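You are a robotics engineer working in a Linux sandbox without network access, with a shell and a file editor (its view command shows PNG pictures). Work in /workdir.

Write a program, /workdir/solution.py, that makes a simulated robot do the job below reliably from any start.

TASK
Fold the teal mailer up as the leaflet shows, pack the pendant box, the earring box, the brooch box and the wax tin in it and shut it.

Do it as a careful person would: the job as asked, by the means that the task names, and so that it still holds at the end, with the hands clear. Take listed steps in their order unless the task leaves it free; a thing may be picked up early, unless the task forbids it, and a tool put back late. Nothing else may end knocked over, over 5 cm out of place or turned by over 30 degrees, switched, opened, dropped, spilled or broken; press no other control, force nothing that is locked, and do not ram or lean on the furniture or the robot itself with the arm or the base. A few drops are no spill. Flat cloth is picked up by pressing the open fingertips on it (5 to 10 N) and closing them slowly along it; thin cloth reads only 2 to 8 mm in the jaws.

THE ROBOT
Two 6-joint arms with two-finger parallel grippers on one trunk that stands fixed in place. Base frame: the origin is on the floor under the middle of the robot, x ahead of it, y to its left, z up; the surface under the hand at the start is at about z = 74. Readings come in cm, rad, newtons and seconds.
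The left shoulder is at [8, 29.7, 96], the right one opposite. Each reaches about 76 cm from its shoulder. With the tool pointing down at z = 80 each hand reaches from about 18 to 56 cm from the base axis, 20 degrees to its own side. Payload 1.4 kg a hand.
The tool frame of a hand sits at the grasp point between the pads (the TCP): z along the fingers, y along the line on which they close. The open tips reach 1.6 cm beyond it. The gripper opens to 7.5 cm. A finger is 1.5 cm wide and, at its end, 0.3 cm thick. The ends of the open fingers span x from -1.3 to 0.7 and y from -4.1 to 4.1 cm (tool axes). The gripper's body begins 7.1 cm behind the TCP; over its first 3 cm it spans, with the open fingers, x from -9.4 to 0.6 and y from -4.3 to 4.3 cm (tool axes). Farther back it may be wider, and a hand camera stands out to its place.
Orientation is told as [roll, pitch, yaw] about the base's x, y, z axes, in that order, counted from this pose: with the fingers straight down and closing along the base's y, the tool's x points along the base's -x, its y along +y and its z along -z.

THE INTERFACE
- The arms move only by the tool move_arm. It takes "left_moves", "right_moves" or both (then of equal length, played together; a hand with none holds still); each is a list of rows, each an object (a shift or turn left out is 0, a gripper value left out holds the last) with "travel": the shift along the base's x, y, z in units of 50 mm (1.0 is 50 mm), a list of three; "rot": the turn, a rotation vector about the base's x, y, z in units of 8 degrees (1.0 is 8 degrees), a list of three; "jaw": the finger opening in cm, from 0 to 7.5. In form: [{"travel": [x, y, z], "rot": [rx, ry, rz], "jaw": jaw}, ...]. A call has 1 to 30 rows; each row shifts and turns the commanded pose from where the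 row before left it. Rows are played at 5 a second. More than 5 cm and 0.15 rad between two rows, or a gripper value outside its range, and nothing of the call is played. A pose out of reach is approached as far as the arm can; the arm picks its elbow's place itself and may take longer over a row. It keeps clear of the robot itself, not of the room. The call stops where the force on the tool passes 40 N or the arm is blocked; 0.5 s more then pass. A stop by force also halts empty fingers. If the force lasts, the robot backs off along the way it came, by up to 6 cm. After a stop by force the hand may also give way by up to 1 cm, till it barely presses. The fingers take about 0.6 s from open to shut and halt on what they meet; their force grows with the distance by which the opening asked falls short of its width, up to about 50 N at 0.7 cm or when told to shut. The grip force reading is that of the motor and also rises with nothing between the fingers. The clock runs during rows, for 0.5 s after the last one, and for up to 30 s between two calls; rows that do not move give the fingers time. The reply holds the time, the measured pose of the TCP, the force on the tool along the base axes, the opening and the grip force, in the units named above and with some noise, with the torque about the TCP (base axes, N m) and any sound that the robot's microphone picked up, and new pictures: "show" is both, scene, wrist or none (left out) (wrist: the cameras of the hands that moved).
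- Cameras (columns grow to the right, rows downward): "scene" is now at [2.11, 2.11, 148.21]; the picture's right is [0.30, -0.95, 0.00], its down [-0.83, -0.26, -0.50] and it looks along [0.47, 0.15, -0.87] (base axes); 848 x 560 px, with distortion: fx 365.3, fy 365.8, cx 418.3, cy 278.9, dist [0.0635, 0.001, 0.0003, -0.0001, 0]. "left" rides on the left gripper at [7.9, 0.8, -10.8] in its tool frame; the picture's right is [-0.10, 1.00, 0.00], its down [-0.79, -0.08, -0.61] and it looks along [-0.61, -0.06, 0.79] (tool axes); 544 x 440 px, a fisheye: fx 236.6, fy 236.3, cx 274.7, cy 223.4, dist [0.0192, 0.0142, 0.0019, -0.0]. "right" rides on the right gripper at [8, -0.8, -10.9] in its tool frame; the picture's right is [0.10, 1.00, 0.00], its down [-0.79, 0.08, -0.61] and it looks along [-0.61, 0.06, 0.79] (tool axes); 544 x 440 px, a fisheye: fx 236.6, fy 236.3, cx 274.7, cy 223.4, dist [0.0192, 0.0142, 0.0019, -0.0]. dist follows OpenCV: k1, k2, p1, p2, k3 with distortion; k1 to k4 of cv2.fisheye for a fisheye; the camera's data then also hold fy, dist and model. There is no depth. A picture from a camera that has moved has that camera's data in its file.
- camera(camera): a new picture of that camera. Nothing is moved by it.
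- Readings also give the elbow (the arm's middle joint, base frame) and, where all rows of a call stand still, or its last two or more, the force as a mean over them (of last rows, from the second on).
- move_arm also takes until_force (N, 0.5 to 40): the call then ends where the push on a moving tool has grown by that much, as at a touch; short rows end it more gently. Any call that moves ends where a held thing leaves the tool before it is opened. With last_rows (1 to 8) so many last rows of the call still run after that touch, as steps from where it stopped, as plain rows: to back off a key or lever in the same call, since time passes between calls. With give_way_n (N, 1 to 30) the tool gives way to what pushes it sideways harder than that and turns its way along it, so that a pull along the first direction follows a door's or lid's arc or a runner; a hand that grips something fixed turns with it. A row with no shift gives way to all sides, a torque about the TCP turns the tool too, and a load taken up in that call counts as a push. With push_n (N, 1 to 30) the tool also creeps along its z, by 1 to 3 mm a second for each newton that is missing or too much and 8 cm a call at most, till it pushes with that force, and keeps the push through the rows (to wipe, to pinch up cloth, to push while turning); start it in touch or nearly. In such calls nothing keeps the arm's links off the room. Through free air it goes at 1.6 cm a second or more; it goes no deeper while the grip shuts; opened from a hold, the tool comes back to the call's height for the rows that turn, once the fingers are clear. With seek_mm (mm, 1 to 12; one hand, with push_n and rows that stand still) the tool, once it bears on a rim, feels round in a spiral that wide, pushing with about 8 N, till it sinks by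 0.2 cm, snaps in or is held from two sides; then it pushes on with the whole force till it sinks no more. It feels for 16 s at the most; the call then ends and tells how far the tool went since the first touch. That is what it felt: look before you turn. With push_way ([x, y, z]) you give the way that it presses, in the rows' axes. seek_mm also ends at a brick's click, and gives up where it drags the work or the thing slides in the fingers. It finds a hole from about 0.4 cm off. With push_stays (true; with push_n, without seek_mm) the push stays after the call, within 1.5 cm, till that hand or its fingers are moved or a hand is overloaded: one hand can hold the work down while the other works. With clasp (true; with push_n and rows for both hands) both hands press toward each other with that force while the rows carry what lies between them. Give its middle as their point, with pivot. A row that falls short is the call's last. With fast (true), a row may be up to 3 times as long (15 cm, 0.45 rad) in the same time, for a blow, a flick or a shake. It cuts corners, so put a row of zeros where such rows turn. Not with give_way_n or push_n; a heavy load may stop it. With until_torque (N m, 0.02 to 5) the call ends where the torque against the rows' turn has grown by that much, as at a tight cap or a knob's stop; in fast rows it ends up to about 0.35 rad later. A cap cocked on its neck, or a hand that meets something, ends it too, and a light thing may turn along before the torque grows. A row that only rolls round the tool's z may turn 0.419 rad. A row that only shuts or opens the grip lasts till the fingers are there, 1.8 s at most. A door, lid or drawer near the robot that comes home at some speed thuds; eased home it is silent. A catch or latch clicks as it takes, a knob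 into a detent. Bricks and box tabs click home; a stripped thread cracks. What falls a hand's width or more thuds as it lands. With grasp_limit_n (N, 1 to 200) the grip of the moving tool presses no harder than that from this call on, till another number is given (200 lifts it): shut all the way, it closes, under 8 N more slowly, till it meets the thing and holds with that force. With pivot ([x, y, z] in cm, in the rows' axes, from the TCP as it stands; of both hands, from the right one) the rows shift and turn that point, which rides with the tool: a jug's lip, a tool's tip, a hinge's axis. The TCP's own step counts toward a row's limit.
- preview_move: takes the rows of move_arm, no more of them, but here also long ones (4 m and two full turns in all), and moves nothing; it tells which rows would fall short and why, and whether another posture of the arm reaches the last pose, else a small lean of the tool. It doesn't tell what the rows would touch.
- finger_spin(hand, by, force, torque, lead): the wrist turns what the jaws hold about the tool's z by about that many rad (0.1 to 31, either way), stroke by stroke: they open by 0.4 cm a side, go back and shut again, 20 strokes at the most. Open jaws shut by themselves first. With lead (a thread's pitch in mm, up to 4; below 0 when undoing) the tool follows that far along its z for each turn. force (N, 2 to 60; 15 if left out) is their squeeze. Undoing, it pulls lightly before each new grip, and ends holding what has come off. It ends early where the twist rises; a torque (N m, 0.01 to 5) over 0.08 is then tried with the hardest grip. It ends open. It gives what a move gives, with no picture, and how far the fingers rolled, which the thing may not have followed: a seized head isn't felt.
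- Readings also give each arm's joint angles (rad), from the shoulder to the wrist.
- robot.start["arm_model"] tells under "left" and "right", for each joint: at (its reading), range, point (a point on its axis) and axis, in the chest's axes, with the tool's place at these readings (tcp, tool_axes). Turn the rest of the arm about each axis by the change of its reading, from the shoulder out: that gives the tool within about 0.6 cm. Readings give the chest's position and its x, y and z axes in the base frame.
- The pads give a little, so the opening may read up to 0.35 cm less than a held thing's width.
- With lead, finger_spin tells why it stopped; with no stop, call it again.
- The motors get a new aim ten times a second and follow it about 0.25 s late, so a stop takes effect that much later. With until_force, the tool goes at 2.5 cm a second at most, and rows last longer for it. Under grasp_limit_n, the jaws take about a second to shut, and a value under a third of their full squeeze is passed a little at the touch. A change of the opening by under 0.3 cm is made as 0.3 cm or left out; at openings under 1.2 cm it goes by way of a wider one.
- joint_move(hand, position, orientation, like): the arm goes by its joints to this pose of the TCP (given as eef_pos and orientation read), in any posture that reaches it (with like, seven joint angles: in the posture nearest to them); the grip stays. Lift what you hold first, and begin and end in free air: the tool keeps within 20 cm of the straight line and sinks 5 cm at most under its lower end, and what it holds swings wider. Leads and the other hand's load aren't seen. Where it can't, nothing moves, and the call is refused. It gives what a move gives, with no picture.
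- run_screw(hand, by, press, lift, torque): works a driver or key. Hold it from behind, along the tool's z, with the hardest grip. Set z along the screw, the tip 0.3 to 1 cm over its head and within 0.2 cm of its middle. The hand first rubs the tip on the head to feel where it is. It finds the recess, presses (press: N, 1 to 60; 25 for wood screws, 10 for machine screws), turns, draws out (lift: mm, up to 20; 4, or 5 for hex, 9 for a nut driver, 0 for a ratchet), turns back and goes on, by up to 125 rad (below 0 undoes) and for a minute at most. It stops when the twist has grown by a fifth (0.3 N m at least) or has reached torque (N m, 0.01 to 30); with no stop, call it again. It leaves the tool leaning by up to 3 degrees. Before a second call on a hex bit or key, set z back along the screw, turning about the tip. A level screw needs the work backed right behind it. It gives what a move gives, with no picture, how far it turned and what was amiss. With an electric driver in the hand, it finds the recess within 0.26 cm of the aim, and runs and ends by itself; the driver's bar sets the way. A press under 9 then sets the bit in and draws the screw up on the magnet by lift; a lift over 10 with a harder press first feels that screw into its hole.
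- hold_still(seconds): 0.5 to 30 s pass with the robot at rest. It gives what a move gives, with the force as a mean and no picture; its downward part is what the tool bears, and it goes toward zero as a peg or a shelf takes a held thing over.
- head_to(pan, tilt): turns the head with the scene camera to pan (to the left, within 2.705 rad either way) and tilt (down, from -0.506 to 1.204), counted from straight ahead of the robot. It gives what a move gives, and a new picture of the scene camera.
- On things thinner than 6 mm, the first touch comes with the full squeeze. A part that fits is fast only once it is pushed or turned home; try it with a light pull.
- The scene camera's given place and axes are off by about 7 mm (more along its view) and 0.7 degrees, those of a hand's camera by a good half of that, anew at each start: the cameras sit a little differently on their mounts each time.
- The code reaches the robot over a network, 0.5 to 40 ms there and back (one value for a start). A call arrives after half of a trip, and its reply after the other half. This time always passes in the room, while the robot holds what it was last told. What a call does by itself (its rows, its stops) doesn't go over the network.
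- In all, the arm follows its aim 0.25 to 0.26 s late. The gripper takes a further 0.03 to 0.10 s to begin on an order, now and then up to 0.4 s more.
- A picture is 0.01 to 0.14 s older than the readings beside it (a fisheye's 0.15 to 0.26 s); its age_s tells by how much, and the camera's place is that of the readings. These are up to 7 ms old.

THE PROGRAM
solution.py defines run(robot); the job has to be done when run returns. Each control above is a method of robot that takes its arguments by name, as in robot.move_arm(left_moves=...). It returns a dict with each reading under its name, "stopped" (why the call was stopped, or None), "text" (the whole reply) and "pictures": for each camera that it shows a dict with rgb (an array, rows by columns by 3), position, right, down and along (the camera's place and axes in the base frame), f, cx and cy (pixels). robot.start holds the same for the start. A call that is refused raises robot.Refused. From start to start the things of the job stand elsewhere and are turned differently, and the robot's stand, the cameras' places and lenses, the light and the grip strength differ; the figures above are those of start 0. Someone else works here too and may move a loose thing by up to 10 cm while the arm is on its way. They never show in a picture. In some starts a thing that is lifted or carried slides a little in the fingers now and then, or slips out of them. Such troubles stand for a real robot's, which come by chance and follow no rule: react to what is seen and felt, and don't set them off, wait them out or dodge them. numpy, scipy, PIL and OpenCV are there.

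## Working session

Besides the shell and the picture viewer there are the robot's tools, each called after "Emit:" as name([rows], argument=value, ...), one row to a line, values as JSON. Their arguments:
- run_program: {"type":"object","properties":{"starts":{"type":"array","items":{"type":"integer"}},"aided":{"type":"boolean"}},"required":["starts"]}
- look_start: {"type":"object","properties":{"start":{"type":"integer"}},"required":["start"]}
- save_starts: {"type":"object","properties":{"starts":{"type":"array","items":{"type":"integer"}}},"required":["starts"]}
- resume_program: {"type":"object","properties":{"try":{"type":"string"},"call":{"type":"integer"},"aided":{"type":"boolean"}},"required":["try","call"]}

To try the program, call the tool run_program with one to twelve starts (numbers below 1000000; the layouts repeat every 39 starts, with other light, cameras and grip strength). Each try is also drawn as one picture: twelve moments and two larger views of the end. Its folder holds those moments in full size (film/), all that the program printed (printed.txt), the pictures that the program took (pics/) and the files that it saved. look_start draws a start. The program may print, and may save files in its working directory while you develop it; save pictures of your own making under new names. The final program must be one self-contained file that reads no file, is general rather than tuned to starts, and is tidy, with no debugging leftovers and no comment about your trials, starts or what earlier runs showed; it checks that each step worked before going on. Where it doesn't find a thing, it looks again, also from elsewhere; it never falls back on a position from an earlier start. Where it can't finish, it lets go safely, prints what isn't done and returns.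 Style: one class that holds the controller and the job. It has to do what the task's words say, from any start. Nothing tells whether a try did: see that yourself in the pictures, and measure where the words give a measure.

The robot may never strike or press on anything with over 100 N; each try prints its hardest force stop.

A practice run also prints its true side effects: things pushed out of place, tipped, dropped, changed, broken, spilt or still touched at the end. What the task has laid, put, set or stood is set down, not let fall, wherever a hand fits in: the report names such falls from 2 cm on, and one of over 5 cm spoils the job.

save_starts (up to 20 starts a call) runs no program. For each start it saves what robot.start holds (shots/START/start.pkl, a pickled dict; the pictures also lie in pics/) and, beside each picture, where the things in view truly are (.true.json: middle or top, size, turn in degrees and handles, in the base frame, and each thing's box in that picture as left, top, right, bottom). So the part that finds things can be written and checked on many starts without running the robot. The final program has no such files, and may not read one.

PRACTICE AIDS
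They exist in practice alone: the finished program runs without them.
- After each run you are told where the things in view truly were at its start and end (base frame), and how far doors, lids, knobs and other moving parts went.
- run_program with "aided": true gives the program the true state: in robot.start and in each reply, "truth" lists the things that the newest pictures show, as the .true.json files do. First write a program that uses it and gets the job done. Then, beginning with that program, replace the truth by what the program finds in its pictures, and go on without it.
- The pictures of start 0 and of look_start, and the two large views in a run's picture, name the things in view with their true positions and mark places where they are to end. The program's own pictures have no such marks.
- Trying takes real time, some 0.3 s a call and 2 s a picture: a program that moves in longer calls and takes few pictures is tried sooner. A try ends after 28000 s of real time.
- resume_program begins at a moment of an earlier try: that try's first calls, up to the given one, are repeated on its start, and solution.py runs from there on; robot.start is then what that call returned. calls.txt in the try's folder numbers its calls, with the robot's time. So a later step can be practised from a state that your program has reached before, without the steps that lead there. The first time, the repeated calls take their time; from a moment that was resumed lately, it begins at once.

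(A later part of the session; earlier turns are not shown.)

Emit:
run_program(starts=[117,121,123,130,133,154], aided=true)

```text
start 117: the program ran to its end; ended at 1396 s after 833 calls; force stops 1, the hardest at 44 N; side effects: none; picture: runs/103_start117/film.png
truly, at the start (base frame, cm): teal mailer middle [36.8, 8.3, 74.1], turned -95.0 degrees; pendant box middle [53.7, 33.1, 74.9], turned 94.0 degrees; teal mailer inside top [37.2, 8.3, 74.3], turned -95.0 degrees; earring box middle [40.8, -16.0, 74.9], turned -132.0 degrees; brooch box middle [50.2, -15.8, 74.9], turned 177.0 degrees; wax tin middle [46.0, 35.4, 74.8], turned 90.0 degrees; teal mailer right front ear middle [28.3, -1.8, 74.1], turned to -0.0 degrees (shut 90.0, open 0.0); teal mailer right wall top middle [35.7, -6.1, 74.1], turned to -0.0 degrees (shut 90.0, open 0.0); teal mailer right outer wall middle [35.9, -3.2, 74.1], turned to -0.0 degrees (shut 90.0, open 0.0); teal mailer right inner wall middle [35.4, -9.0, 74.1], turned to -0.0 degrees (shut 90.0, open 0.0); teal mailer front wall middle [29.1, 8.9, 74.1], turned to 0.0 degrees (shut 90.0, open 0.0); teal mailer right back ear middle [43.6, -3.0, 74.1], turned to 0.0 degrees (shut 90.0, open 0.0); teal mailer back wall middle [44.6, 7.7, 74.1], turned to -0.0 degrees (shut 90.0, open 0.0); teal mailer left front ear middle [30.1, 19.6, 74.1], turned to -0.0 degrees (shut 90.0, open 0.0); teal mailer right lid wing middle [51.5, -2.5, 74.1], turned to 0.0 degrees (shut 90.0, open 0.0); teal mailer left outer wall middle [37.8, 19.8, 74.1], turned to -0.0 degrees (shut 90.0, open 0.0)
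truly, at the end (base frame, cm): teal mailer left wall top middle [41.0, 8.6, 79.5], turned to 89.9 degrees (shut 90.0, open 0.0); teal mailer right wall top middle [40.3, -8.4, 79.4], turned to 93.9 degrees (shut 90.0, open 0.0); teal mailer left outer wall middle [41.0, 8.9, 76.8], turned to 89.5 degrees (shut 90.0, open 0.0); teal mailer right outer wall middle [40.3, -8.8, 76.8], turned to 89.5 degrees (shut 90.0, open 0.0); teal mailer left inner wall middle [41.0, 8.2, 76.9], turned to 89.4 degrees (shut 90.0, open 0.0); teal mailer right inner wall middle [40.4, -8.1, 76.8], turned to 85.3 degrees (shut 90.0, open 0.0); teal mailer right lid wing middle [40.4, -7.7, 77.3], turned to 88.8 degrees (shut 90.0, open 0.0); teal mailer front wall middle [35.5, 0.3, 76.8], turned to 89.1 degrees (shut 90.0, open 0.0); teal mailer tuck flap middle [35.8, 0.3, 76.7], turned to 88.3 degrees (shut 90.0, open 0.0); teal mailer lid middle [40.7, 0.1, 79.2], turned to 91.2 degrees (shut 90.0, open 0.0); teal mailer back wall middle [45.8, -0.1, 76.8], turned to 91.4 degrees (shut 90.0, open 0.0)
truly, parts that move: teal mailer right front ear turns from 90 (shut) to 0 (open) degrees: -0 at the start, -10.8 to 149.5 on the way, 89.4 at the end; teal mailer right wall top turns from 90 (shut) to 0 (open) degrees: -0 at the start, -0 to 103 on the way, 93.9 at the end; teal mailer right outer wall turns from 90 (shut) to 0 (open) degrees: -0 at the start, -0 to 90.5 on the way, 89.5 at the end; teal mailer right inner wall turns from 90 (shut) to 0 (open) degrees: -0 at the start, -1.2 to 106.2 on the way, 85.3 at the end; teal mailer front wall turns from 90 (shut) to 0 (open) degrees: 0 at the start, -0.1 to 139.8 on the way, 89.1 at the end; teal mailer right back ear turns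 from 90 (shut) to 0 (open) degrees: 0 at the start, -7.1 to 149 on the way, 89.4 at the end; teal mailer back wall turns from 90 (shut) to 0 (open) degrees: -0 at the start, -0.1 to 91.5 on the way, 91.4 at the end; teal mailer left front ear turns from 90 (shut) to 0 (open) degrees: -0 at the start, -10.8 to 148.8 on the way, 89.4 at the end
While trying to fold the left front ear in: a move was cut short (stopped in row 19 (left hand): the force on the tool passed its limit at 44 N (the readings are from after the stop); the commanded pose is now the measured one).
The mailer is folded, packed and shut.

start 121: the program ran to its end; ended at 1170 s after 718 calls; force stops 0; side effects: none; picture: runs/103_start121/film.png
truly, at the start (base frame, cm): teal mailer middle [49.4, -5.5, 74.1], turned -91.0 degrees; pendant box middle [57.4, 17.2, 74.9], turned -144.0 degrees; teal mailer inside top [49.8, -5.5, 74.3], turned -91.0 degrees; earring box middle [68.7, -24.7, 74.9], turned 102.0 degrees; brooch box middle [45.2, -30.4, 74.9], turned -18.0 degrees; wax tin middle [72.1, 9.7, 74.8], turned -78.0 degrees; teal mailer right front ear middle [41.6, -16.1, 74.1], turned to -0.0 degrees (shut 90.0, open 0.0); teal mailer front wall middle [41.6, -5.4, 74.1], turned to 0.0 degrees (shut 90.0, open 0.0); teal mailer right outer wall middle [49.2, -17.0, 74.1], turned to -0.0 degrees (shut 90.0, open 0.0); teal mailer right wall top middle [49.2, -20.0, 74.1], turned to -0.0 degrees (shut 90.0, open 0.0); teal mailer right inner wall middle [49.1, -22.9, 74.1], turned to -0.0 degrees (shut 90.0, open 0.0); teal mailer left front ear middle [41.9, 5.3, 74.1], turned to -0.0 degrees (shut 90.0, open 0.0); teal mailer right back ear middle [56.9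, -16.4, 74.1], turned to 0.0 degrees (shut 90.0, open 0.0); teal mailer back wall middle [57.2, -5.7, 74.1], turned to -0.0 degrees (shut 90.0, open 0.0); teal mailer left outer wall middle [49.6, 6.0, 74.1], turned to -0.0 degrees (shut 90.0, open 0.0); teal mailer left wall top middle [49.7, 9.0, 74.1], turned to -0.0 degrees (shut 90.0, open 0.0)
truly, at the end (base frame, cm): teal mailer left wall top middle [41.0, 8.3, 79.4], turned to 92.8 degrees (shut 90.0, open 0.0); teal mailer right wall top middle [41.4, -8.7, 79.4], turned to 93.9 degrees (shut 90.0, open 0.0); teal mailer left outer wall middle [41.0, 8.6, 76.8], turned to 89.5 degrees (shut 90.0, open 0.0); teal mailer right outer wall middle [41.4, -9.1, 76.8], turned to 89.5 degrees (shut 90.0, open 0.0); teal mailer left inner wall middle [41.0, 7.9, 76.8], turned to 86.4 degrees (shut 90.0, open 0.0); teal mailer right inner wall middle [41.4, -8.4, 76.8], turned to 85.3 degrees (shut 90.0, open 0.0); teal mailer right lid wing middle [41.4, -8.0, 77.3], turned to 88.8 degrees (shut 90.0, open 0.0); teal mailer front wall middle [36.0, -0.3, 76.8], turned to 89.1 degrees (shut 90.0, open 0.0); teal mailer lid middle [41.3, -0.2, 79.2], turned to 91.2 degrees (shut 90.0, open 0.0); teal mailer back wall middle [46.3, -0.1, 76.8], turned to 91.4 degrees (shut 90.0, open 0.0)
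truly, parts that move: teal mailer right front ear turns from 90 (shut) to 0 (open) degrees: -0 at the start, -7.3 to 138 on the way, 89.4 at the end; teal mailer front wall turns from 90 (shut) to 0 (open) degrees: 0 at the start, 0 to 138.2 on the way, 89.1 at the end; teal mailer right outer wall turns from 90 (shut) to 0 (open) degrees: -0 at the start, -0 to 90.4 on the way, 89.5 at the end; teal mailer right wall top turns from 90 (shut) to 0 (open) degrees: -0 at the start, -0 to 104.4 on the way, 93.9 at the end; teal mailer right inner wall turns from 90 (shut) to 0 (open) degrees: -0 at the start, -1.2 to 108.6 on the way, 85.3 at the end; teal mailer left front ear turns from 90 (shut) to 0 (open) degrees: -0 at the start, -7.3 to 141.1 on the way, 89.4 at the end; teal mailer right back ear turns from 90 (shut) to 0 (open) degrees: 0 at the start, -7.4 to 136.9 on the way, 89.4 at the end; teal mailer back wall turns from 90 (shut) to 0 (open) degrees: -0 at the start, -0.1 to 91.5 on the way, 91.4 at the end
The mailer is folded, packed and shut.

start 123: the program ran to its end; ended at 1151 s after 705 calls; force stops 2, the hardest at 44 N; side effects: none; picture: runs/103_start123/film.png
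truly, at the start (base frame, cm): teal mailer middle [34.9, 6.6, 74.1], turned -104.0 degrees; pendant box middle [57.7, 17.3, 74.9], turned 18.0 degrees; teal mailer inside top [35.3, 6.5, 74.3], turned -104.0 degrees; earring box middle [32.4, -19.0, 74.9], turned 42.0 degrees; brooch box middle [52.4, -24.3, 74.9], turned -41.0 degrees; wax tin middle [29.7, 30.6, 74.8], turned -33.0 degrees; teal mailer right wall top middle [31.5, -7.5, 74.1], turned to -0.0 degrees (shut 90.0, open 0.0); teal mailer right inner wall middle [30.8, -10.3, 74.1], turned to -0.0 degrees (shut 90.0, open 0.0); teal mailer right outer wall middle [32.2, -4.6, 74.1], turned to -0.0 degrees (shut 90.0, open 0.0); teal mailer left outer wall middle [37.6, 17.8, 74.1], turned to -0.0 degrees (shut 90.0, open 0.0); teal mailer left wall top middle [38.3, 20.7, 74.1], turned to -0.0 degrees (shut 90.0, open 0.0); teal mailer left front ear middle [30.0, 18.9, 74.1], turned to -0.0 degrees (shut 90.0, open 0.0); teal mailer right back ear middle [39.8, -5.6, 74.1], turned to 0.0 degrees (shut 90.0, open 0.0); teal mailer left inner wall middle [39.0, 23.5, 74.1], turned to -0.0 degrees (shut 90.0, open 0.0); teal mailer right front ear middle [24.9, -2.0, 74.1], turned to -0.0 degrees (shut 90.0, open 0.0); teal mailer left back ear middle [44.9, 15.2, 74.1], turned to 0.0 degrees (shut 90.0, open 0.0)
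truly, at the end (base frame, cm): teal mailer middle [41.0, -1.1, 74.1], turned -91.0 degrees; pendant box middle [48.8, 30.4, 74.9], turned 89.0 degrees; teal mailer inside top [41.4, -1.1, 74.3], turned -91.0 degrees; earring box middle [48.1, -30.8, 74.9], turned 88.0 degrees; brooch box middle [38.6, -30.8, 74.9], turned -91.0 degrees; wax tin middle [38.6, 32.7, 74.8], turned -35.0 degrees; teal mailer left inner wall middle [41.2, 12.0, 80.3], turned to 1.4 degrees (shut 90.0, open 0.0); teal mailer left wall top middle [41.2, 12.2, 77.4], turned to 59.5 degrees (shut 90.0, open 0.0); teal mailer right lid wing middle [46.1, -10.8, 84.5], turned to 13.8 degrees (shut 90.0, open 0.0); teal mailer right wall top middle [40.8, -9.6, 79.4], turned to 92.9 degrees (shut 90.0, open 0.0); teal mailer right outer wall middle [40.8, -10.0, 76.8], turned to 89.5 degrees (shut 90.0, open 0.0); teal mailer left lid wing middle [46.9, 8.4, 84.5], turned to 0.0 degrees (shut 90.0, open 0.0); teal mailer right inner wall middle [40.8, -9.2, 76.8], turned to 86.3 degrees (shut 90.0, open 0.0); teal mailer left outer wall middle [41.2, 10.0, 75.6], turned to 32.7 degrees (shut 90.0, open 0.0); teal mailer left front ear middle [38.3, 7.6, 76.6], turned to 86.0 degrees (shut 90.0, open 0.0); teal mailer left back ear middle [44.1, 7.5, 76.7], turned to 86.3 degrees (shut 90.0, open 0.0)
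truly, parts that move: teal mailer right wall top turns from 90 (shut) to 0 (open) degrees: -0 at the start, -18.7 to 101.3 on the way, 92.9 at the end; teal mailer right inner wall turns from 90 (shut) to 0 (open) degrees: -0 at the start, -4.9 to 110.6 on the way, 86.3 at the end; teal mailer right outer wall turns from 90 (shut) to 0 (open) degrees: -0 at the start, -0 to 90.4 on the way, 89.5 at the end; teal mailer left outer wall turns from 90 (shut) to 0 (open) degrees: -0 at the start, -0 to 89.9 on the way, 32.7 at the end; teal mailer left wall top turns from 90 (shut) to 0 (open) degrees: -0 at the start, -0 to 102.4 on the way, 59.5 at the end; teal mailer left front ear turns from 90 (shut) to 0 (open) degrees: -0 at the start, -13.6 to 144.6 on the way, 86 at the end; teal mailer right back ear turns from 90 (shut) to 0 (open) degrees: 0 at the start, -1.1 to 135.1 on the way, 89.4 at the end; teal mailer left inner wall turns from 90 (shut) to 0 (open) degrees: -0 at the start, -3.2 to 6.1 on the way, 1.4 at the end
While trying to fold the left front ear in: a move was cut short (stopped in row 20 (left hand): the force on the tool passed its limit at 44 N (the readings are from after the stop); the commanded pose is now the measured one).
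While trying to lift the left wall: a move was cut short (stopped in row 5 (left hand): the force on the tool passed its limit at 40 N (the readings are from after the stop); the commanded pose is now the measured one).
While trying to crease the left wall: a move was cut short (out of reach).
Not done: crease the left wall, and all that follows it (the hands cannot get clear).

start 130: the program ran to its end; ended at 1267 s after 781 calls; force stops 0; side effects: none; picture: runs/103_start130/film.png
truly, at the start (base frame, cm): teal mailer middle [41.5, -19.7, 74.1], turned -92.0 degrees; pendant box middle [54.9, 13.6, 74.9], turned 2.0 degrees; teal mailer inside top [41.9, -19.7, 74.3], turned -92.0 degrees; earring box middle [55.8, -37.3, 74.9], turned 83.0 degrees; brooch box middle [61.3, -41.0, 74.9], turned -88.0 degrees; wax tin middle [52.5, 2.1, 74.8], turned -57.0 degrees; teal mailer right front ear middle [33.5, -30.1, 74.1], turned to -0.0 degrees (shut 90.0, open 0.0); teal mailer right wall top middle [41.0, -34.2, 74.1], turned to -0.0 degrees (shut 90.0, open 0.0); teal mailer right outer wall middle [41.1, -31.2, 74.1], turned to -0.0 degrees (shut 90.0, open 0.0); teal mailer right inner wall middle [40.9, -37.1, 74.1], turned to -0.0 degrees (shut 90.0, open 0.0); teal mailer front wall middle [33.7, -19.4, 74.1], turned to 0.0 degrees (shut 90.0, open 0.0); teal mailer right back ear middle [48.8, -30.6, 74.1], turned to 0.0 degrees (shut 90.0, open 0.0); teal mailer back wall middle [49.3, -19.9, 74.1], turned to -0.0 degrees (shut 90.0, open 0.0); teal mailer left front ear middle [34.2, -8.7, 74.1], turned to -0.0 degrees (shut 90.0, open 0.0); teal mailer right lid wing middle [56.7, -29.8, 74.1], turned to 0.0 degrees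 (shut 90.0, open 0.0); teal mailer left outer wall middle [41.9, -8.2, 74.1], turned to -0.0 degrees (shut 90.0, open 0.0)
truly, at the end (base frame, cm): teal mailer left wall top middle [41.1, 9.1, 79.4], turned to 93.8 degrees (shut 90.0, open 0.0); teal mailer right wall top middle [41.6, -8.0, 79.4], turned to 91.3 degrees (shut 90.0, open 0.0); teal mailer left outer wall middle [41.1, 9.4, 76.8], turned to 89.5 degrees (shut 90.0, open 0.0); teal mailer right outer wall middle [41.6, -8.3, 76.8], turned to 89.5 degrees (shut 90.0, open 0.0); teal mailer left inner wall middle [41.1, 8.7, 76.8], turned to 85.4 degrees (shut 90.0, open 0.0); teal mailer left lid wing middle [41.2, 8.3, 77.3], turned to 88.8 degrees (shut 90.0, open 0.0); teal mailer right inner wall middle [41.6, -7.6, 76.9], turned to 87.9 degrees (shut 90.0, open 0.0); teal mailer front wall middle [36.2, 0.4, 76.8], turned to 89.1 degrees (shut 90.0, open 0.0); teal mailer lid middle [41.4, 0.5, 79.2], turned to 91.3 degrees (shut 90.0, open 0.0); teal mailer back wall middle [46.4, 0.7, 76.8], turned to 91.4 degrees (shut 90.0, open 0.0)
truly, parts that move: teal mailer right front ear turns from 90 (shut) to 0 (open) degrees: -0 at the start, -4.5 to 141.2 on the way, 89.4 at the end; teal mailer right wall top turns from 90 (shut) to 0 (open) degrees: -0 at the start, -0 to 99.6 on the way, 91.3 at the end; teal mailer right outer wall turns from 90 (shut) to 0 (open) degrees: -0 at the start, -0 to 90.6 on the way, 89.5 at the end; teal mailer right inner wall turns from 90 (shut) to 0 (open) degrees: -0 at the start, -0.8 to 111.6 on the way, 87.9 at the end; teal mailer front wall turns from 90 (shut) to 0 (open) degrees: 0 at the start, 0 to 136.8 on the way, 89.1 at the end; teal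 mailer right back ear turns from 90 (shut) to 0 (open) degrees: 0 at the start, -7.4 to 142.1 on the way, 89.4 at the end; teal mailer back wall turns from 90 (shut) to 0 (open) degrees: -0 at the start, -0.1 to 91.5 on the way, 91.4 at the end; teal mailer left front ear turns from 90 (shut) to 0 (open) degrees: -0 at the start, -4.5 to 134.3 on the way, 89.4 at the end
While trying to crease the left wall: a move was cut short (out of reach).
The mailer is folded, packed and shut.

start 133: the program ran to its end; ended at 1165 s after 725 calls; force stops 0; side effects: none; picture: runs/103_start133/film.png
truly, at the start (base frame, cm): teal mailer middle [39.5, -14.7, 74.1], turned -102.0 degrees; pendant box middle [50.4, 12.4, 74.9], turned -29.0 degrees; teal mailer inside top [39.9, -14.8, 74.3], turned -102.0 degrees; earring box middle [56.0, -33.9, 74.9], turned -128.0 degrees; brooch box middle [53.3, -41.4, 74.9], turned 95.0 degrees; wax tin middle [55.1, 22.8, 74.8], turned 141.0 degrees; teal mailer left front ear middle [34.2, -2.7, 74.1], turned to -0.0 degrees (shut 90.0, open 0.0); teal mailer left inner wall middle [43.0, 2.3, 74.1], turned to -0.0 degrees (shut 90.0, open 0.0); teal mailer left wall top middle [42.4, -0.6, 74.1], turned to -0.0 degrees (shut 90.0, open 0.0); teal mailer right front ear middle [29.8, -23.7, 74.1], turned to -0.0 degrees (shut 90.0, open 0.0); teal mailer left outer wall middle [41.8, -3.5, 74.1], turned to -0.0 degrees (shut 90.0, open 0.0); teal mailer right wall top middle [36.5, -28.9, 74.1], turned to -0.0 degrees (shut 90.0, open 0.0); teal mailer right outer wall middle [37.1, -26.0, 74.1], turned to -0.0 degrees (shut 90.0, open 0.0); teal mailer right inner wall middle [35.9, -31.8, 74.1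], turned to -0.0 degrees (shut 90.0, open 0.0); teal mailer front wall middle [31.9, -13.2, 74.1], turned to 0.0 degrees (shut 90.0, open 0.0); teal mailer right back ear middle [44.8, -26.8, 74.1], turned to 0.0 degrees (shut 90.0, open 0.0)
truly, at the end (base frame, cm): teal mailer left wall top middle [41.8, 9.5, 79.4], turned to 92.9 degrees (shut 90.0, open 0.0); teal mailer right wall top middle [42.5, -7.5, 79.4], turned to 92.5 degrees (shut 90.0, open 0.0); teal mailer left outer wall middle [41.8, 9.9, 76.8], turned to 89.5 degrees (shut 90.0, open 0.0); teal mailer left inner wall middle [41.8, 9.2, 76.8], turned to 86.3 degrees (shut 90.0, open 0.0); teal mailer right outer wall middle [42.5, -7.8, 76.8], turned to 89.5 degrees (shut 90.0, open 0.0); teal mailer left lid wing middle [41.9, 8.8, 77.3], turned to 88.8 degrees (shut 90.0, open 0.0); teal mailer right inner wall middle [42.4, -7.1, 76.9], turned to 86.8 degrees (shut 90.0, open 0.0); teal mailer right lid wing middle [42.5, -6.7, 77.3], turned to 88.8 degrees (shut 90.0, open 0.0); teal mailer front wall middle [36.9, 0.8, 76.8], turned to 89.1 degrees (shut 90.0, open 0.0); teal mailer lid middle [42.2, 1.0, 79.2], turned to 91.3 degrees (shut 90.0, open 0.0); teal mailer back wall middle [47.2, 1.2, 76.8], turned to 91.4 degrees (shut 90.0, open 0.0)
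truly, parts that move: teal mailer left front ear turns from 90 (shut) to 0 (open) degrees: -0 at the start, -17.8 to 136.9 on the way, 89.4 at the end; teal mailer left inner wall turns from 90 (shut) to 0 (open) degrees: -0 at the start, -4.2 to 110.8 on the way, 86.3 at the end; teal mailer left wall top turns from 90 (shut) to 0 (open) degrees: -0 at the start, -0 to 104.4 on the way, 92.9 at the end; teal mailer right front ear turns from 90 (shut) to 0 (open) degrees: -0 at the start, -17.8 to 140.3 on the way, 89.4 at the end; teal mailer left outer wall turns from 90 (shut) to 0 (open) degrees: -0 at the start, -0 to 90.4 on the way, 89.5 at the end; teal mailer right wall top turns from 90 (shut) to 0 (open) degrees: -0 at the start, -0 to 106.3 on the way, 92.5 at the end; teal mailer right outer wall turns from 90 (shut) to 0 (open) degrees: -0 at the start, -0 to 90.5 on the way, 89.5 at the end; teal mailer right inner wall turns from 90 (shut) to 0 (open) degrees: -0 at the start, -3.2 to 110.9 on the way, 86.8 at the end
The mailer is folded, packed and shut.

start 154: the program ran to its end; ended at 791 s after 464 calls; force stops 0; side effects: none; picture: runs/103_start154/film.png
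truly, at the start (base frame, cm): teal mailer middle [45.2, -6.9, 74.1], turned -86.0 degrees; pendant box middle [57.3, 14.4, 74.9], turned -49.0 degrees; teal mailer inside top [45.6, -6.9, 74.3], turned -86.0 degrees; earring box middle [58.7, -24.8, 74.9], turned -165.0 degrees; brooch box middle [52.9, -34.9, 74.9], turned 22.0 degrees; wax tin middle [72.7, 15.1, 74.8], turned -33.0 degrees; teal mailer right front ear middle [38.2, -18.1, 74.1], turned to -0.0 degrees (shut 90.0, open 0.0); teal mailer right outer wall middle [45.9, -18.4, 74.1], turned to -0.0 degrees (shut 90.0, open 0.0); teal mailer front wall middle [37.4, -7.4, 74.1], turned to 0.0 degrees (shut 90.0, open 0.0); teal mailer right wall top middle [46.1, -21.4, 74.1], turned to -0.0 degrees (shut 90.0, open 0.0); teal mailer right inner wall middle [46.3, -24.2, 74.1], turned to -0.0 degrees (shut 90.0, open 0.0); teal mailer right back ear middle [53.5, -17.1, 74.1], turned to 0.0 degrees (shut 90.0, open 0.0); teal mailer back wall middle [53.0, -6.4, 74.1], turned to -0.0 degrees (shut 90.0, open 0.0); teal mailer left front ear middle [36.8, 3.3, 74.1], turned to -0.0 degrees (shut 90.0, open 0.0); teal mailer left outer wall middle [44.4, 4.6, 74.1], turned to -0.0 degrees (shut 90.0, open 0.0); teal mailer right lid wing middle [61.3, -15.5, 74.1], turned to 0.0 degrees (shut 90.0, open 0.0)
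truly, at the end (base frame, cm): teal mailer middle [42.5, 1.3, 74.1], turned -87.0 degrees; pendant box middle [47.5, 32.2, 74.9], turned -88.0 degrees; teal mailer inside top [42.9, 1.3, 74.3], turned -87.0 degrees; earring box middle [44.0, -33.7, 74.9], turned -88.0 degrees; brooch box middle [35.9, -30.1, 74.9], turned 92.0 degrees; wax tin middle [37.8, 31.6, 74.8], turned -44.0 degrees; teal mailer right inner wall middle [43.2, -12.0, 80.1], turned to 1.5 degrees (shut 90.0, open 0.0); teal mailer left wall top middle [42.1, 9.8, 79.4], turned to 93.3 degrees (shut 90.0, open 0.0); teal mailer right lid wing middle [48.5, -8.0, 84.5], turned to 0.0 degrees (shut 90.0, open 0.0); teal mailer right wall top middle [43.2, -12.1, 77.2], turned to 58.7 degrees (shut 90.0, open 0.0); teal mailer left outer wall middle [42.1, 10.2, 76.8], turned to 89.5 degrees (shut 90.0, open 0.0); teal mailer left inner wall middle [42.1, 9.4, 76.8], turned to 85.9 degrees (shut 90.0, open 0.0); teal mailer left lid wing middle [47.3, 11.2, 84.5], turned to 7.8 degrees (shut 90.0, open 0.0); teal mailer right front ear middle [40.1, -7.5, 76.6], turned to 85.8 degrees (shut 90.0, open 0.0); teal mailer right outer wall middle [43.1, -9.8, 75.5], turned to 30.6 degrees (shut 90.0, open 0.0); teal mailer right back ear middle [46.0, -7.4, 76.7], turned to 80.4 degrees (shut 90.0, open 0.0)
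truly, parts that move: teal mailer right front ear turns from 90 (shut) to 0 (open) degrees: -0 at the start, -7.4 to 138 on the way, 85.8 at the end; teal mailer right outer wall turns from 90 (shut) to 0 (open) degrees: -0 at the start, -0 to 90.1 on the way, 30.6 at the end; teal mailer front wall turns from 90 (shut) to 0 (open) degrees: 0 at the start, 0 to 138.2 on the way, 91.4 at the end; teal mailer right wall top turns from 90 (shut) to 0 (open) degrees: -0 at the start, -0 to 101.3 on the way, 58.7 at the end; teal mailer right inner wall turns from 90 (shut) to 0 (open) degrees: -0 at the start, -0.9 to 8.7 on the way, 1.5 at the end; teal mailer right back ear turns from 90 (shut) to 0 (open) degrees: 0 at the start, -7.8 to 137.7 on the way, 80.4 at the end; teal mailer back wall turns from 90 (shut) to 0 (open) degrees: -0 at the start, -0.1 to 88.4 on the way, 88.2 at the end; teal mailer left front ear turns from 90 (shut) to 0 (open) degrees: -0 at the start, -7.4 to 140.1 on the way, 89.4 at the end
While trying to crease the right wall: a move was cut short (out of reach).
Not done: crease the right wall, and all that follows it (the hands cannot get clear).
```

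```bash
cd /workdir/dev; cat p2_arm.py | sed -n 1,150p
```

```text
class Job:
    def __init__(self, robot):
        self.robot = robot
        self.reading = robot.start
        self.arm = {hand: self.arm_model(hand) for hand in SIDE}
        self.flaws = {hand: np.zeros(15) for hand in SIDE}      # joint zeros, shoulder shift, camera mount
        self.scene_flaws = np.zeros(6)
        self.aim, self.joints, self.push = {}, {}, {}
        for hand in SIDE:
            self.take_aim(hand)
        self.mover = 'left'                                     # the hand that moved last
        self.gripping = dict.fromkeys(SIDE, False)
        self.clicks = 0                                         # how many have been heard
        self.tries = Counter()                                  # step -> how often it was begun
        self.round = 0                                          # how often the present step was tried before
        self.place = None                                       # the mailer's x, y and turn
        self.angles = dict.fromkeys(CREASES, 0.0)
        self.things = {}                                        # name -> x, y and turn
        self.load = None                                        # the hand that carries a thing, and where it took it
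        self.doubted = []                                       # spots just pushed at, or where a close look missed a thing
        self.boxed = self.packed = False                        # all four walls stand; all the things are in
        self.prised = None                                      # the side whose wing has been bent up
        self.pressed = set()                                    # the sides whose tab has been pressed home
        self.table = None                                       # its near edge, right end and left end
        self.leaflet = np.zeros((0, 3))                         # points along its foot
        self.offsets = np.zeros(4)                              # of the parked hands' pictures, in pixels
        self.backdrop = {}                                      # camera -> where it sees teal that is not the mailer

    # ---- the arms ----

    def arm_model(self, hand):
        start = self.robot.start
        model = start['arm_model'][hand]
        chest, axes = np.array(start['chest position']), np.array(start['chest axes']).T
        axis = np.array(model['axis'])[JOINTS] @ axes.T
        return {'at': np.array(model['at'])[JOINTS], 'range': np.array(model['range'])[JOINTS],
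                'point': np.array(model['point'])[JOINTS] @ axes.T + chest,
                'axis': axis / np.linalg.norm(axis, axis=1)[:, None],
                'tcp': axes @ model['tcp'] + chest, 'tool': upright(axes @ np.array(model['tool_axes']).T)}

    def forward(self, hand, q):
        """The TCP, the tool's axes and each joint's point and axis at these joint angles."""
        arm = self.arm[hand]
        rot, shift, points, axes = np.eye(3), np.zeros(3), [], []
        for point, axis, angle in zip(arm['point'], arm['axis'], q - arm['at']):
            points.append(rot @ point + shift)
            axes.append(rot @ axis)
            turn = spin(axis * angle)
            rot, shift = rot @ turn, shift + rot @ (point - turn @ point)
        return rot @ arm['tcp'] + shift, rot @ arm['tool'], np.array(points), np.array(axes)

    def inverse(self, hand, tcp, rot, seed=None):
        """The joint readings that truly give this pose, and how far they stay from the joints' ends."""
        arm, flaws = self.arm[hand], self.flaws[hand]
        zeros, tcp = np.radians(flaws[:6]), tcp - flaws[6:9]
        if seed is None:
            away = tcp - arm['point'][0]
            q = np.array([np.arctan2(away[1], away[0]) * arm['axis'][0][2], 0.9, 1.5, 0.6, 1.57, 0])
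            x = self.forward(hand, q)[1].T @ rot[:, 0]
            q[5] = np.arctan2(x[1], x[0]) * np.sign(arm['axis'][5] @ arm['tool'][:, 2])
        else:
            q = seed + zeros
        for _ in range(40):
            at, axes_at, points, axes = self.forward(hand, q)
            miss = np.r_[tcp - at, 20 * turn_between(axes_at, rot)]
            if np.linalg.norm(miss) < 0.005:
                break
            jacobian = np.vstack([np.cross(axes, at - points).T, 20 * axes.T])
            step = np.linalg.solve(jacobian.T @ jacobian + 0.3 * np.eye(6), jacobian.T @ miss)
            q = q + step * min(1, 0.5 / np.abs(step).max())
        q = q - zeros
        spare = min((q - arm['range'][:, 0]).min(), (arm['range'][:, 1] - q).min())
        return q, spare if np.linalg.norm(miss) < 0.05 else -1.0

    def read_joints(self, hand):
        return np.array(self.reading[f'{hand}_joint angles'])[JOINTS]

    def read_pose(self, hand):
        rot = Rotation.from_euler('xyz', self.reading[f'{hand}_orientation']).as_matrix() @ DOWN
        return np.array(self.reading[f'{hand}_eef_pos'], float), rot

    def true_pose(self, hand, q, flaws=None):
        flaws = self.flaws[hand] if flaws is None else flaws
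        tcp, rot, _, _ = self.forward(hand, q + np.radians(flaws[:6]))
        return tcp + flaws[6:9], rot

    def take_aim(self, hand):
        """After a stop, the arm is aimed at where it stands."""
        self.aim[hand], self.joints[hand], self.push[hand] = self.read_pose(hand), self.read_joints(hand), FREE

    def hand_pose(self, hand):
        """The TCP and the tool's axes as they truly are now."""
        q = self.read_joints(hand)
        tcp, rot = self.true_pose(hand, q)
        return tcp + self.read_pose(hand)[0] - self.forward(hand, q)[0], rot

    def play(self, paths, **options):
        """Plays lists of (joint angles, jaw, push), one for each hand that moves.

        The joints are springs, so a push is made by aiming them beyond their angles by its torque.
        """
        length = max(len(path) for path in paths.values())
        self.mover = next(iter(paths))
        if 'grasp_limit_n' in options:
            self.gripping[self.mover] = options['grasp_limit_n'] < 200
        for first in range(0, length, 30):
            moves, before = {}, (dict(self.aim), dict(self.joints), dict(self.push))
            for hand, path in paths.items():
                rows = moves[f'{hand}_moves'] = []
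                for k in range(first, min(first + 30, length)):
                    q, jaw, push = path[min(k, len(path) - 1)]
                    tcp, rot, points, axes = self.forward(hand, q)
                    torques = np.cross(axes, tcp - points) @ push[:3] + axes @ push[3:]
                    tcp, rot = self.forward(hand, q + torques / STIFFNESS)[:2]
                    rows.append({'travel': ((tcp - self.aim[hand][0]) / 5).tolist(),
                                 'rot': (np.degrees(turn_between(self.aim[hand][1], rot)) / 8).tolist()})
                    if jaw is not None:
                        rows[-1]['jaw'] = float(jaw)
                    self.aim[hand], self.joints[hand], self.push[hand] = (tcp, rot), q, push
            try:
                self.reading = self.robot.move_arm(**moves, **options)
            except self.robot.Refused as refusal:
                self.aim, self.joints, self.push = before
                raise Trouble(f'a move was refused ({refusal})') from None
            self.clicks += 'heard: click' in self.reading['text']
            stopped = self.reading['stopped']
            if stopped and 'left the tool' in stopped and self.load:
                self.load = None
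            elif stopped and 'left the tool' in stopped:
                # Only card has slid between the fingers: press again, and go on from that row.
                first += int(re.search(r'row (\d+)', stopped)[1])
                for hand in SIDE:
                    path = paths.get(hand, [(self.joints[hand], None, self.push[hand])])
                    q, jaw, push = path[min(first, len(path)) - 1]
                    paths[hand] = [(q, jaw, k * push) for k in (0, 0.25, 0.5, 0.75, 1)] + path[first:]
                    self.aim[hand] = self.read_pose(hand)
                return self.play(paths)
            if stopped or 'out of reach' in self.reading['text']:
                for hand in SIDE if stopped else paths:
                    self.take_aim(hand)
                raise Trouble(f'a move was cut short ({stopped or "out of reach"})')

    def line(self, hand, poses, step, start=None):
        """A path along straight lines through poses (TCP, axes, jaw, push), step cm a row."""
        q, _, push = start or (self.joints[hand], None, self.push[hand])
        tcp, rot = self.true_pose(hand, q)
        path = []
        for goal, axes, jaw, force in poses:
            turn = turn_between(rot, axes)
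            begin, end = tcp + rot @ TIP, goal + axes @ TIP
```

```bash
cd /workdir/dev; cat p6_fold.py
```

```text
    # ---- folding ----

    def prise(self, hand):
        """Bends a wing of the flat lid up, so that a finger fits under it.

        One fingertip stands on the lid and the other on the table beyond the wing. The jaws nip the
        wing's edge and go on closing, while the hand rocks over the standing finger.
        """
        def rock(angle, gap, reach, jaw, height=CARD - 0.05, down=0, inward=0):
            return self.to_base(hand, [16.3, 12.13 - reach, height], rx(angle) @ lean(0, 35), jaw,
                                [0, -inward, -down], [0.7, -gap / 2, 1.6])

        def standing(push):
            return rock(start, 6.8, 6.3, 6.8, down=push)

        start, wing, self.prised = -5.5, 4.5, hand
        self.travel(hand, rock(start, 6.8, 6.3, 6.8, 1.6), 4)
        push = self.bear(hand, standing, 22)
        axis = rz(self.place[2])[:, 0] * SIDE[hand]
        while start < 1.5 and axis @ self.reading[f'{hand}_wrist_torque'] > 0.3:        # all the load is on the outer finger
            start, push = start + 1, push + 1.5 + (22 - self.reading[f'{hand}_force'][2]) / 2
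            self.follow(hand, [standing(push)])
        start += (0, -1.5, 1)[self.round % 3]
        self.follow(hand, [rock(start, 6.1, 6.2, wing - 0.3, down=push + 1, inward=4)], 0.5, grasp_limit_n=7.5)
        gap, poses = max(wing + 0.5, self.reading[f'{hand}_finger_gap'] - 0.6), []
        for angle in np.linspace(start + 2.5, 24, 4):
            reach = wing + gap * cos(angle) - np.sqrt(wing**2 - (gap * sin(angle))**2)
            poses.append(rock(angle, gap, reach, None, down=push + 1, inward=4))
        self.follow(hand, poses, 0.45)
        self.wait(0.5)
        self.angles[f'{hand} wing'] = 14 if self.reading[f'{hand}_finger_gap'] > wing else 5
        self.follow(hand, [rock(24, gap, reach, gap + 1.2, 0.6), rock(12, gap, reach, gap + 1.2, 2.5)], grasp_limit_n=200)

    def sweep(self, hand, behind, angles, finger=TIP, step=1.2):
        """Pushes a panel round its crease; behind gives the hand's stop for each angle."""
        self.stroke(hand, [behind(angle) for angle in angles], step, finger)

    def raise_back(self, hand, start, far, rest):
        """Gets behind the lid, under its raised wing at first, and folds the back wall over that far, to stay at rest."""
        def behind(angle, v=None):
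            v = v or np.interp(angle, [0, 10, 25], [8.7, 8.4, 6.5])
            flat = lean(np.interp(angle, [0, 15, 60, 120, 160], [65, 78, 78, 68, 55]), np.interp(angle, [0, 60, 140], [22, 16, 5]))
            axes = flat @ rz(np.interp(angle, [0, 20, 140], [0, 12, 100]))
            return [5.15 + 11.5 * cos(angle) + 0.15 * sin(angle), v, 0.25 + 11.5 * sin(angle)], axes

        finger = np.array([0.6, 3.75, 1.6])
        if far < 90:
            self.hold_down(OTHER[hand], 0, 6, lean(35, 0, -90), 20)
        else:
            self.hold_down(OTHER[hand], -2, 11, lean(40, 10), 21)
        self.reach(hand, *behind(start, 13.2), 7.5, 4, finger)
        way = [angle for angle in (5, 10, 17, 25, 40, 55, 70, 80, 95, 110, 125, 140, 148) if start < angle < far]
        self.sweep(hand, behind, [start, *way, far], finger)
        self.wait(5)
        self.sweep(hand, behind, np.linspace(far, rest - 8, 6), finger, 1.5)
        self.angles['back'] = rest
        self.stroke(hand, [behind(rest - 8, 15)], 2, finger)

    def raise_front(self, hand):
        """Gets under the front wall while the other hand tips the mailer back, and folds it far over, so that it stays upright."""
        def tipping(angle):
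            angle = self.angles['back'] - angle
            return [5.15 + 14.5 * cos(angle) - 0.4 * sin(angle), 4.5, 0.15 + 14.5 * sin(angle)], lean(30, 15, -90)

        def pressed(angle, force=3.3):
            reach = np.interp(angle, [0, 40, 90], [4.7, 4.5, 4.2])
            along, across = np.array([-cos(angle), 0, sin(angle)]), np.array([sin(angle), 0, cos(angle)])
            late = np.interp(angle, [20, 120], [0, 1])
            return ([-5.15, -2.5, 0.15] + reach * along - 0.3 * across, lean(12 + 18 * late, 29 + 19 * late, -90 - 25 * late),
                    0, force * across * np.interp(angle, [8, 30, 135, 145], [0, 1, 1, 1.8]))

        other, under = OTHER[hand], ([-8.7, -2.5, 0.7], pressed(55)[1])
        self.reach(hand, [-12, -2.5, 1], pressed(0)[1], 0, 4)
        if self.angles['front'] < 25:
            self.reach(other, *tipping(-14), 0, 12)
            self.sweep(other, tipping, [-5, 4, 13, 22], step=0.6)
            self.stroke(hand, [under], 0.7)
        self.hold_down(other, 1.5, 2.8, lean(43, 3, -90), 23)
        self.stroke(hand, [under], 0.7)
        self.sweep(hand, pressed, [45, 65, 80, 95, 110, 125, 135, 145], step=0.8)
        self.wait(5)
        self.sweep(hand, lambda angle: pressed(angle, 0), [130, 110, 90, 70], step=1.2)
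        self.angles['front'] = 78
        self.stroke(hand, [(pressed(70)[0] + away, pressed(70)[1]) for away in ([-1.2, 1, 1], [-2, 9, 3])], 2)

    def fold_ear(self, hand, wall):
        """Folds an ear far in, so that it stays inside the side wall. A low push spares the wall's own crease."""
        ear, sign = f'{hand} {wall} ear', 1 if wall == 'back' else -1
        rot, shift = fold(self.angles)[wall]

        def pressed(angle, force=1.1, reach=None):
            reach = reach or np.interp(angle, [0, 60], [4.0, 3.7])
            along, across = np.array([0, cos(angle), sin(angle)]), np.array([0, -sin(angle), cos(angle)])
            late = np.interp(angle, [30, 120], [0, 1])
            axes = lean(45, 27 - 10 * late, -108 - 12 * late) if wall == 'back' else lean(42, 0, -90 + 20 * late)
            low = np.interp(angle, [-25, 0, 60, 135], [1.6, 1.6, 1.6, 1.0] if wall == 'back' else [2.6, 1.8, 1.6, 1.0])
            return (rot @ ([sign * (5.15 + low), 8.5, 0.15] + reach * along - 0.3 * across) + shift, axes,
                    0, force * rot @ across * np.interp(angle, [0, 20], [0, 1]))

        self.hold_for_side(hand)
        self.reach(hand, *pressed(-15, 0, 7.5)[:3], 7)
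        self.sweep(hand, pressed, [-25, 0, 20, 40, 60, 80, 100, 120, 137 + 7 * min(self.round, 2)], step=0.8)
        self.wait(5)
        self.sweep(hand, lambda angle: pressed(angle, 0), [120, 100, 65])
        self.angles[ear] = 80
        self.stroke(hand, [(pressed(65)[0] + [0, 4, 2], pressed(65)[1])], 2)

    def hold_ears(self, hand):
        """Pins the mailer by the two ears of one side. Gives the poses that draw them together, which stands their walls up."""
        def pressing(push, way=1.0):
            point = [way * (back - front) / 2, 9.2, 4.35 + 0.85 * way]
            return self.to_base(hand, point, rz(-3) @ lean(45, 0, 90), 2.2 + way * (2.8 + front + back),
                                [0, 0, -push], [-1.3, 0, 0.5])

        front, back = (np.clip(5 * cos(self.angles[wall]) - 1.2, 0, 1.1) for wall in ('front', 'back'))
        tcp, *rest = pressing(0)
        self.travel(hand, (tcp + [0, 0, 1.2], *rest), 8)
        push = self.bear(hand, pressing, 18)
        return [pressing(push, way) for way in np.repeat([0.8, 0.6, 0.4, 0.2, 0], 2)]

    def stands(self, hand):
        """Whether a side wall stands, with its inner wall rolled in."""
        outer, top, inner = (self.angles[f'{hand} {name}'] for name in ('outer', 'top', 'inner'))
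        return outer > 78 and outer + top + inner > 240

    def hold_for_side(self, hand):
        """Holds the mailer with the other hand: by that hand's side wall if it stands, else on the floor."""
        if self.stands(OTHER[hand]):
            self.hold_side(OTHER[hand])
        else:
            self.hold_down(OTHER[hand], -0.2, 3.2, lean(41, 4, -90), 20, 9)

    def lift_side(self, hand):
        """Gets under a side wall while the other hand tips the mailer, and stands it up, so that it stays half raised."""
        def stop(v, z, out=40, force=0.0, ahead=30):
            return [-0.7, v, z], lean(out, ahead), 0, [0, -force, 0]

        other = OTHER[hand]
        self.hold_front(other)
        self.reach(hand, *stop(22, 0.9, ahead=15)[:3], 7)
        self.follow(other, [self.on_front(other, tip=5)], 0.4)
        self.stroke(hand, [stop(21, 0.7, ahead=15), stop(19.1, 0.7, ahead=15)], 0.8)
        self.follow(other, [self.on_front(other), self.on_front(other, down=6)], 0.4)
        self.stroke(hand, [stop(19.0, 1.8, 42, 0.2, 15), stop(18.3, 4.0, 44, 0.4, 20), stop(16.5, 6.5, 44, 0.5),
                           stop(14, 8.5, 42, 0.5), stop(11, 9.6, 40, 0.5), stop(8, 9.7, 35, 0.5)], 0.8)
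        self.wait(3)
        self.stroke(hand, [stop(12, 9.6), stop(16, 8.5), stop(18, 9.5)], 1.5)
        self.angles.update({f'{hand} outer': 45, f'{hand} inner': 8})

    def crease_side(self, hand):
        """Breaks the crease at the outer wall's top, which the narrow strip beside it would otherwise leave straight."""
        def clamped(outer, inner, jaw=0, spare=-0.25, force=0):
            along = np.array([0, cos(outer), sin(outer)])
            point = [-1.5, 8.83, 0.15] + 5.31 * along + spare * np.array([0, cos(inner), sin(inner)])
            return self.to_base(hand, point, lean(90 - inner, 28), jaw, -force * along, [0.7, 0, 1.6])

        def hooked(v, z, inward, gap):
            return self.to_base(hand, [-1.5, v, z], lean(-inward, 28), gap, finger=[0.7, -gap / 2, 1.6])

        outer = self.angles[f'{hand} outer']
        inner = outer + self.angles[f'{hand} top'] + self.angles[f'{hand} inner']
        self.hold_for_side(hand)
        if inner < 120:
            self.travel(hand, clamped(outer, inner, 4, 7.5), 11)
            self.follow(hand, [clamped(outer, (outer + inner) / 2, 4)])
            self.follow(hand, [clamped(outer, outer + 3)] * 2, grasp_limit_n=30)
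        else:       # the inner wall has been rolled in before: it is drawn out and straightened first
            self.travel(hand, hooked(5, 5.3, 12, 7.5), 11)
            self.follow(hand, [hooked(10.3, 5.3, 18, 7.5), hooked(12.4, 3.8, 22, 6), hooked(13.3, 2.6, 22, 2.5)], 0.6)
            self.follow(hand, [clamped(*stage, 0, 0.9) for stage in ((18, 112), (18, 112), (35, 80), (47, 38))], 0.5)
            self.wait(4)
            self.follow(hand, [clamped(47, 48, 1.8, 0.9)] * 2 + [clamped(47, 50, 1.8, -0.6)] * 2 + [clamped(47, 50, 0, -0.6)] * 3, 0.4)
        for stage in ((36, 70), (25, 95), (14, 115), (10, 118)):
            self.follow(hand, [clamped(*stage, force=1.5)], 0.5)
        self.wait(7)
        self.follow(hand, [clamped(30, 120), clamped(45, 120), clamped(62, 120)], 0.5)
        self.wait(2)
        self.follow(hand, [clamped(47, 108), clamped(35, 100)] + [clamped(35, 100, 2.5)] * 2 + [clamped(35, 102, 2.5, 7.5)], grasp_limit_n=200)
        self.angles.update({f'{hand} outer': 36, f'{hand} top': 58, f'{hand} inner': 4 if inner < 120 else 25})

    def roll_side(self, hand):
        """One finger stands the outer wall up and backs it, while the other rolls the inner wall in until its tab clicks."""
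        def backed(outer, out, gap, force, reach=4.3, down=0, jaw=None):
            along, across = np.array([0, cos(outer), sin(outer)]), np.array([0, -sin(outer), cos(outer)])
            return self.to_base(hand, [-0.9, 8.83, 0.15] + reach * along - 0.15 * across, lean(out, 33),
                                gap if jaw is None else jaw, force * across - [0, 0, down], [0.7, gap / 2, 1.6])

        clicks = self.clicks
        self.pressed.discard(hand)
        draw = self.hold_side(OTHER[hand]) if self.stands(OTHER[hand]) else self.hold_ears(OTHER[hand])
        self.travel(hand, backed(14, 55, 7.5, 0, 7.5), 11)
        self.follow(hand, [backed(20, 55, 7.5, 0, 4.6)], 1)
        self.follow(hand, [backed(outer, 55 + outer / 18, 7.5, np.interp(outer, [30, 87], [0, 1.4])) for outer in (30, 45, 60, 75, 87)], 0.6)
        self.angles[f'{hand} outer'] = 87
        self.follow(hand, [backed(87, 60, gap, 1.4) for gap in (7, 6.5, 6, 5.5)], 0.3)
        self.follow(hand, [backed(87, 45, 5.5, 1.2), backed(87, 33, 5.2, 1)], 0.3)
        self.angles.update({f'{hand} top': 60, f'{hand} inner': 15})
        if draw:
            self.follow(OTHER[hand], draw)
            self.angles.update(front=90, back=90)
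        self.follow(hand, [backed(87, *stop) for stop in ((22, 4.9, 0.8, 4.2, 1), (12, 4.6, 0.6, 4.0, 2), (3, 4.5, 0.5, 3.0, 3), (3, 4.4, 0.5, 2.0, 3),
                                                         (3, 4.2, 0.5, 1.0, 3), (3, 3.9, 0.5, 0.5, 3))], 0.3)
        self.follow(hand, [backed(90, 1, gap, 0.8, 0.6, 0, 0) for gap in (3, 2.2, 1.5, 1, 1, 1, 1, 1)], 0.5, grasp_limit_n=25)
        self.angles.update({f'{hand} {name}': 90 for name in ('outer', 'top', 'inner', 'front ear', 'back ear')})
        self.seat_tab(hand, clicks)

    def astride(self, hand, height, jaw, down=0, ahead=33, u=-0.9):
        """The pose with the jaws on both faces of a side wall."""
        return self.to_base(hand, [u, 8.5, height], lean(0, ahead), jaw, [0, 0, -down], [0.7, 0, 1.6])

    def seat_tab(self, hand, clicks):
        """The tab still rides on the floor: grips the wall lightly and draws it down into its slot, lower down if need be."""
        self.follow(hand, [self.astride(hand, 1, 1.4)] * 3, grasp_limit_n=200)
        for height, grip in ((4.2, 13), (3.4, 12), (3.4, 10)):
            self.follow(hand, [self.astride(hand, height, 1.4)] * 2, 0.6, grasp_limit_n=200)
            self.follow(hand, [self.astride(hand, height, 0)] * 6, grasp_limit_n=grip)
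            if height > 4:
                self.let_go(OTHER[hand], 3)
                self.park(OTHER[hand])
            for down in range(7, 32, 3):
                self.follow(hand, [self.astride(hand, height - down / 40, 0, down)] * 2)
                if self.clicks > clicks:
                    return
                if self.reading[f'{hand}_force'][2] > 26 or self.where(hand)[2] < 1.5:
                    break
            self.follow(hand, [self.astride(hand, height - 0.4, 0)] + [self.astride(hand, height - 0.4, 1.4)] * 3, grasp_limit_n=200)
        self.let_go(hand, 7.5)

    def press_ridge(self, hand, u=-1.6, out=35):
        """Presses a side wall's tab right home, or pins the mailer, with the fingers' slanted edges across that wall's ridge."""
        def pressing(push):
            return self.to_base(hand, [u, 8.3, 5.7], rz(-5) @ lean(out, 0, 90), 3, [0, 0, -push], [-1.3, 0, 0.5])

        tcp, *rest = pressing(0)
        self.travel(hand, (tcp + [0, 0, 1.2], *rest), 8)
        self.bear(hand, pressing, 20)
        self.pressed.add(hand)

    def hold_side(self, hand):
        """Holds the mailer by a finished side wall."""
        self.travel(hand, self.astride(hand, 3.1, 3.5, 0, 45, -1.7), 8)
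        self.follow(hand, [self.astride(hand, 3.1, 0, down, 45, -1.7) for down in (0, 0, 0, 0, 0, 0, 6)], grasp_limit_n=30)
```

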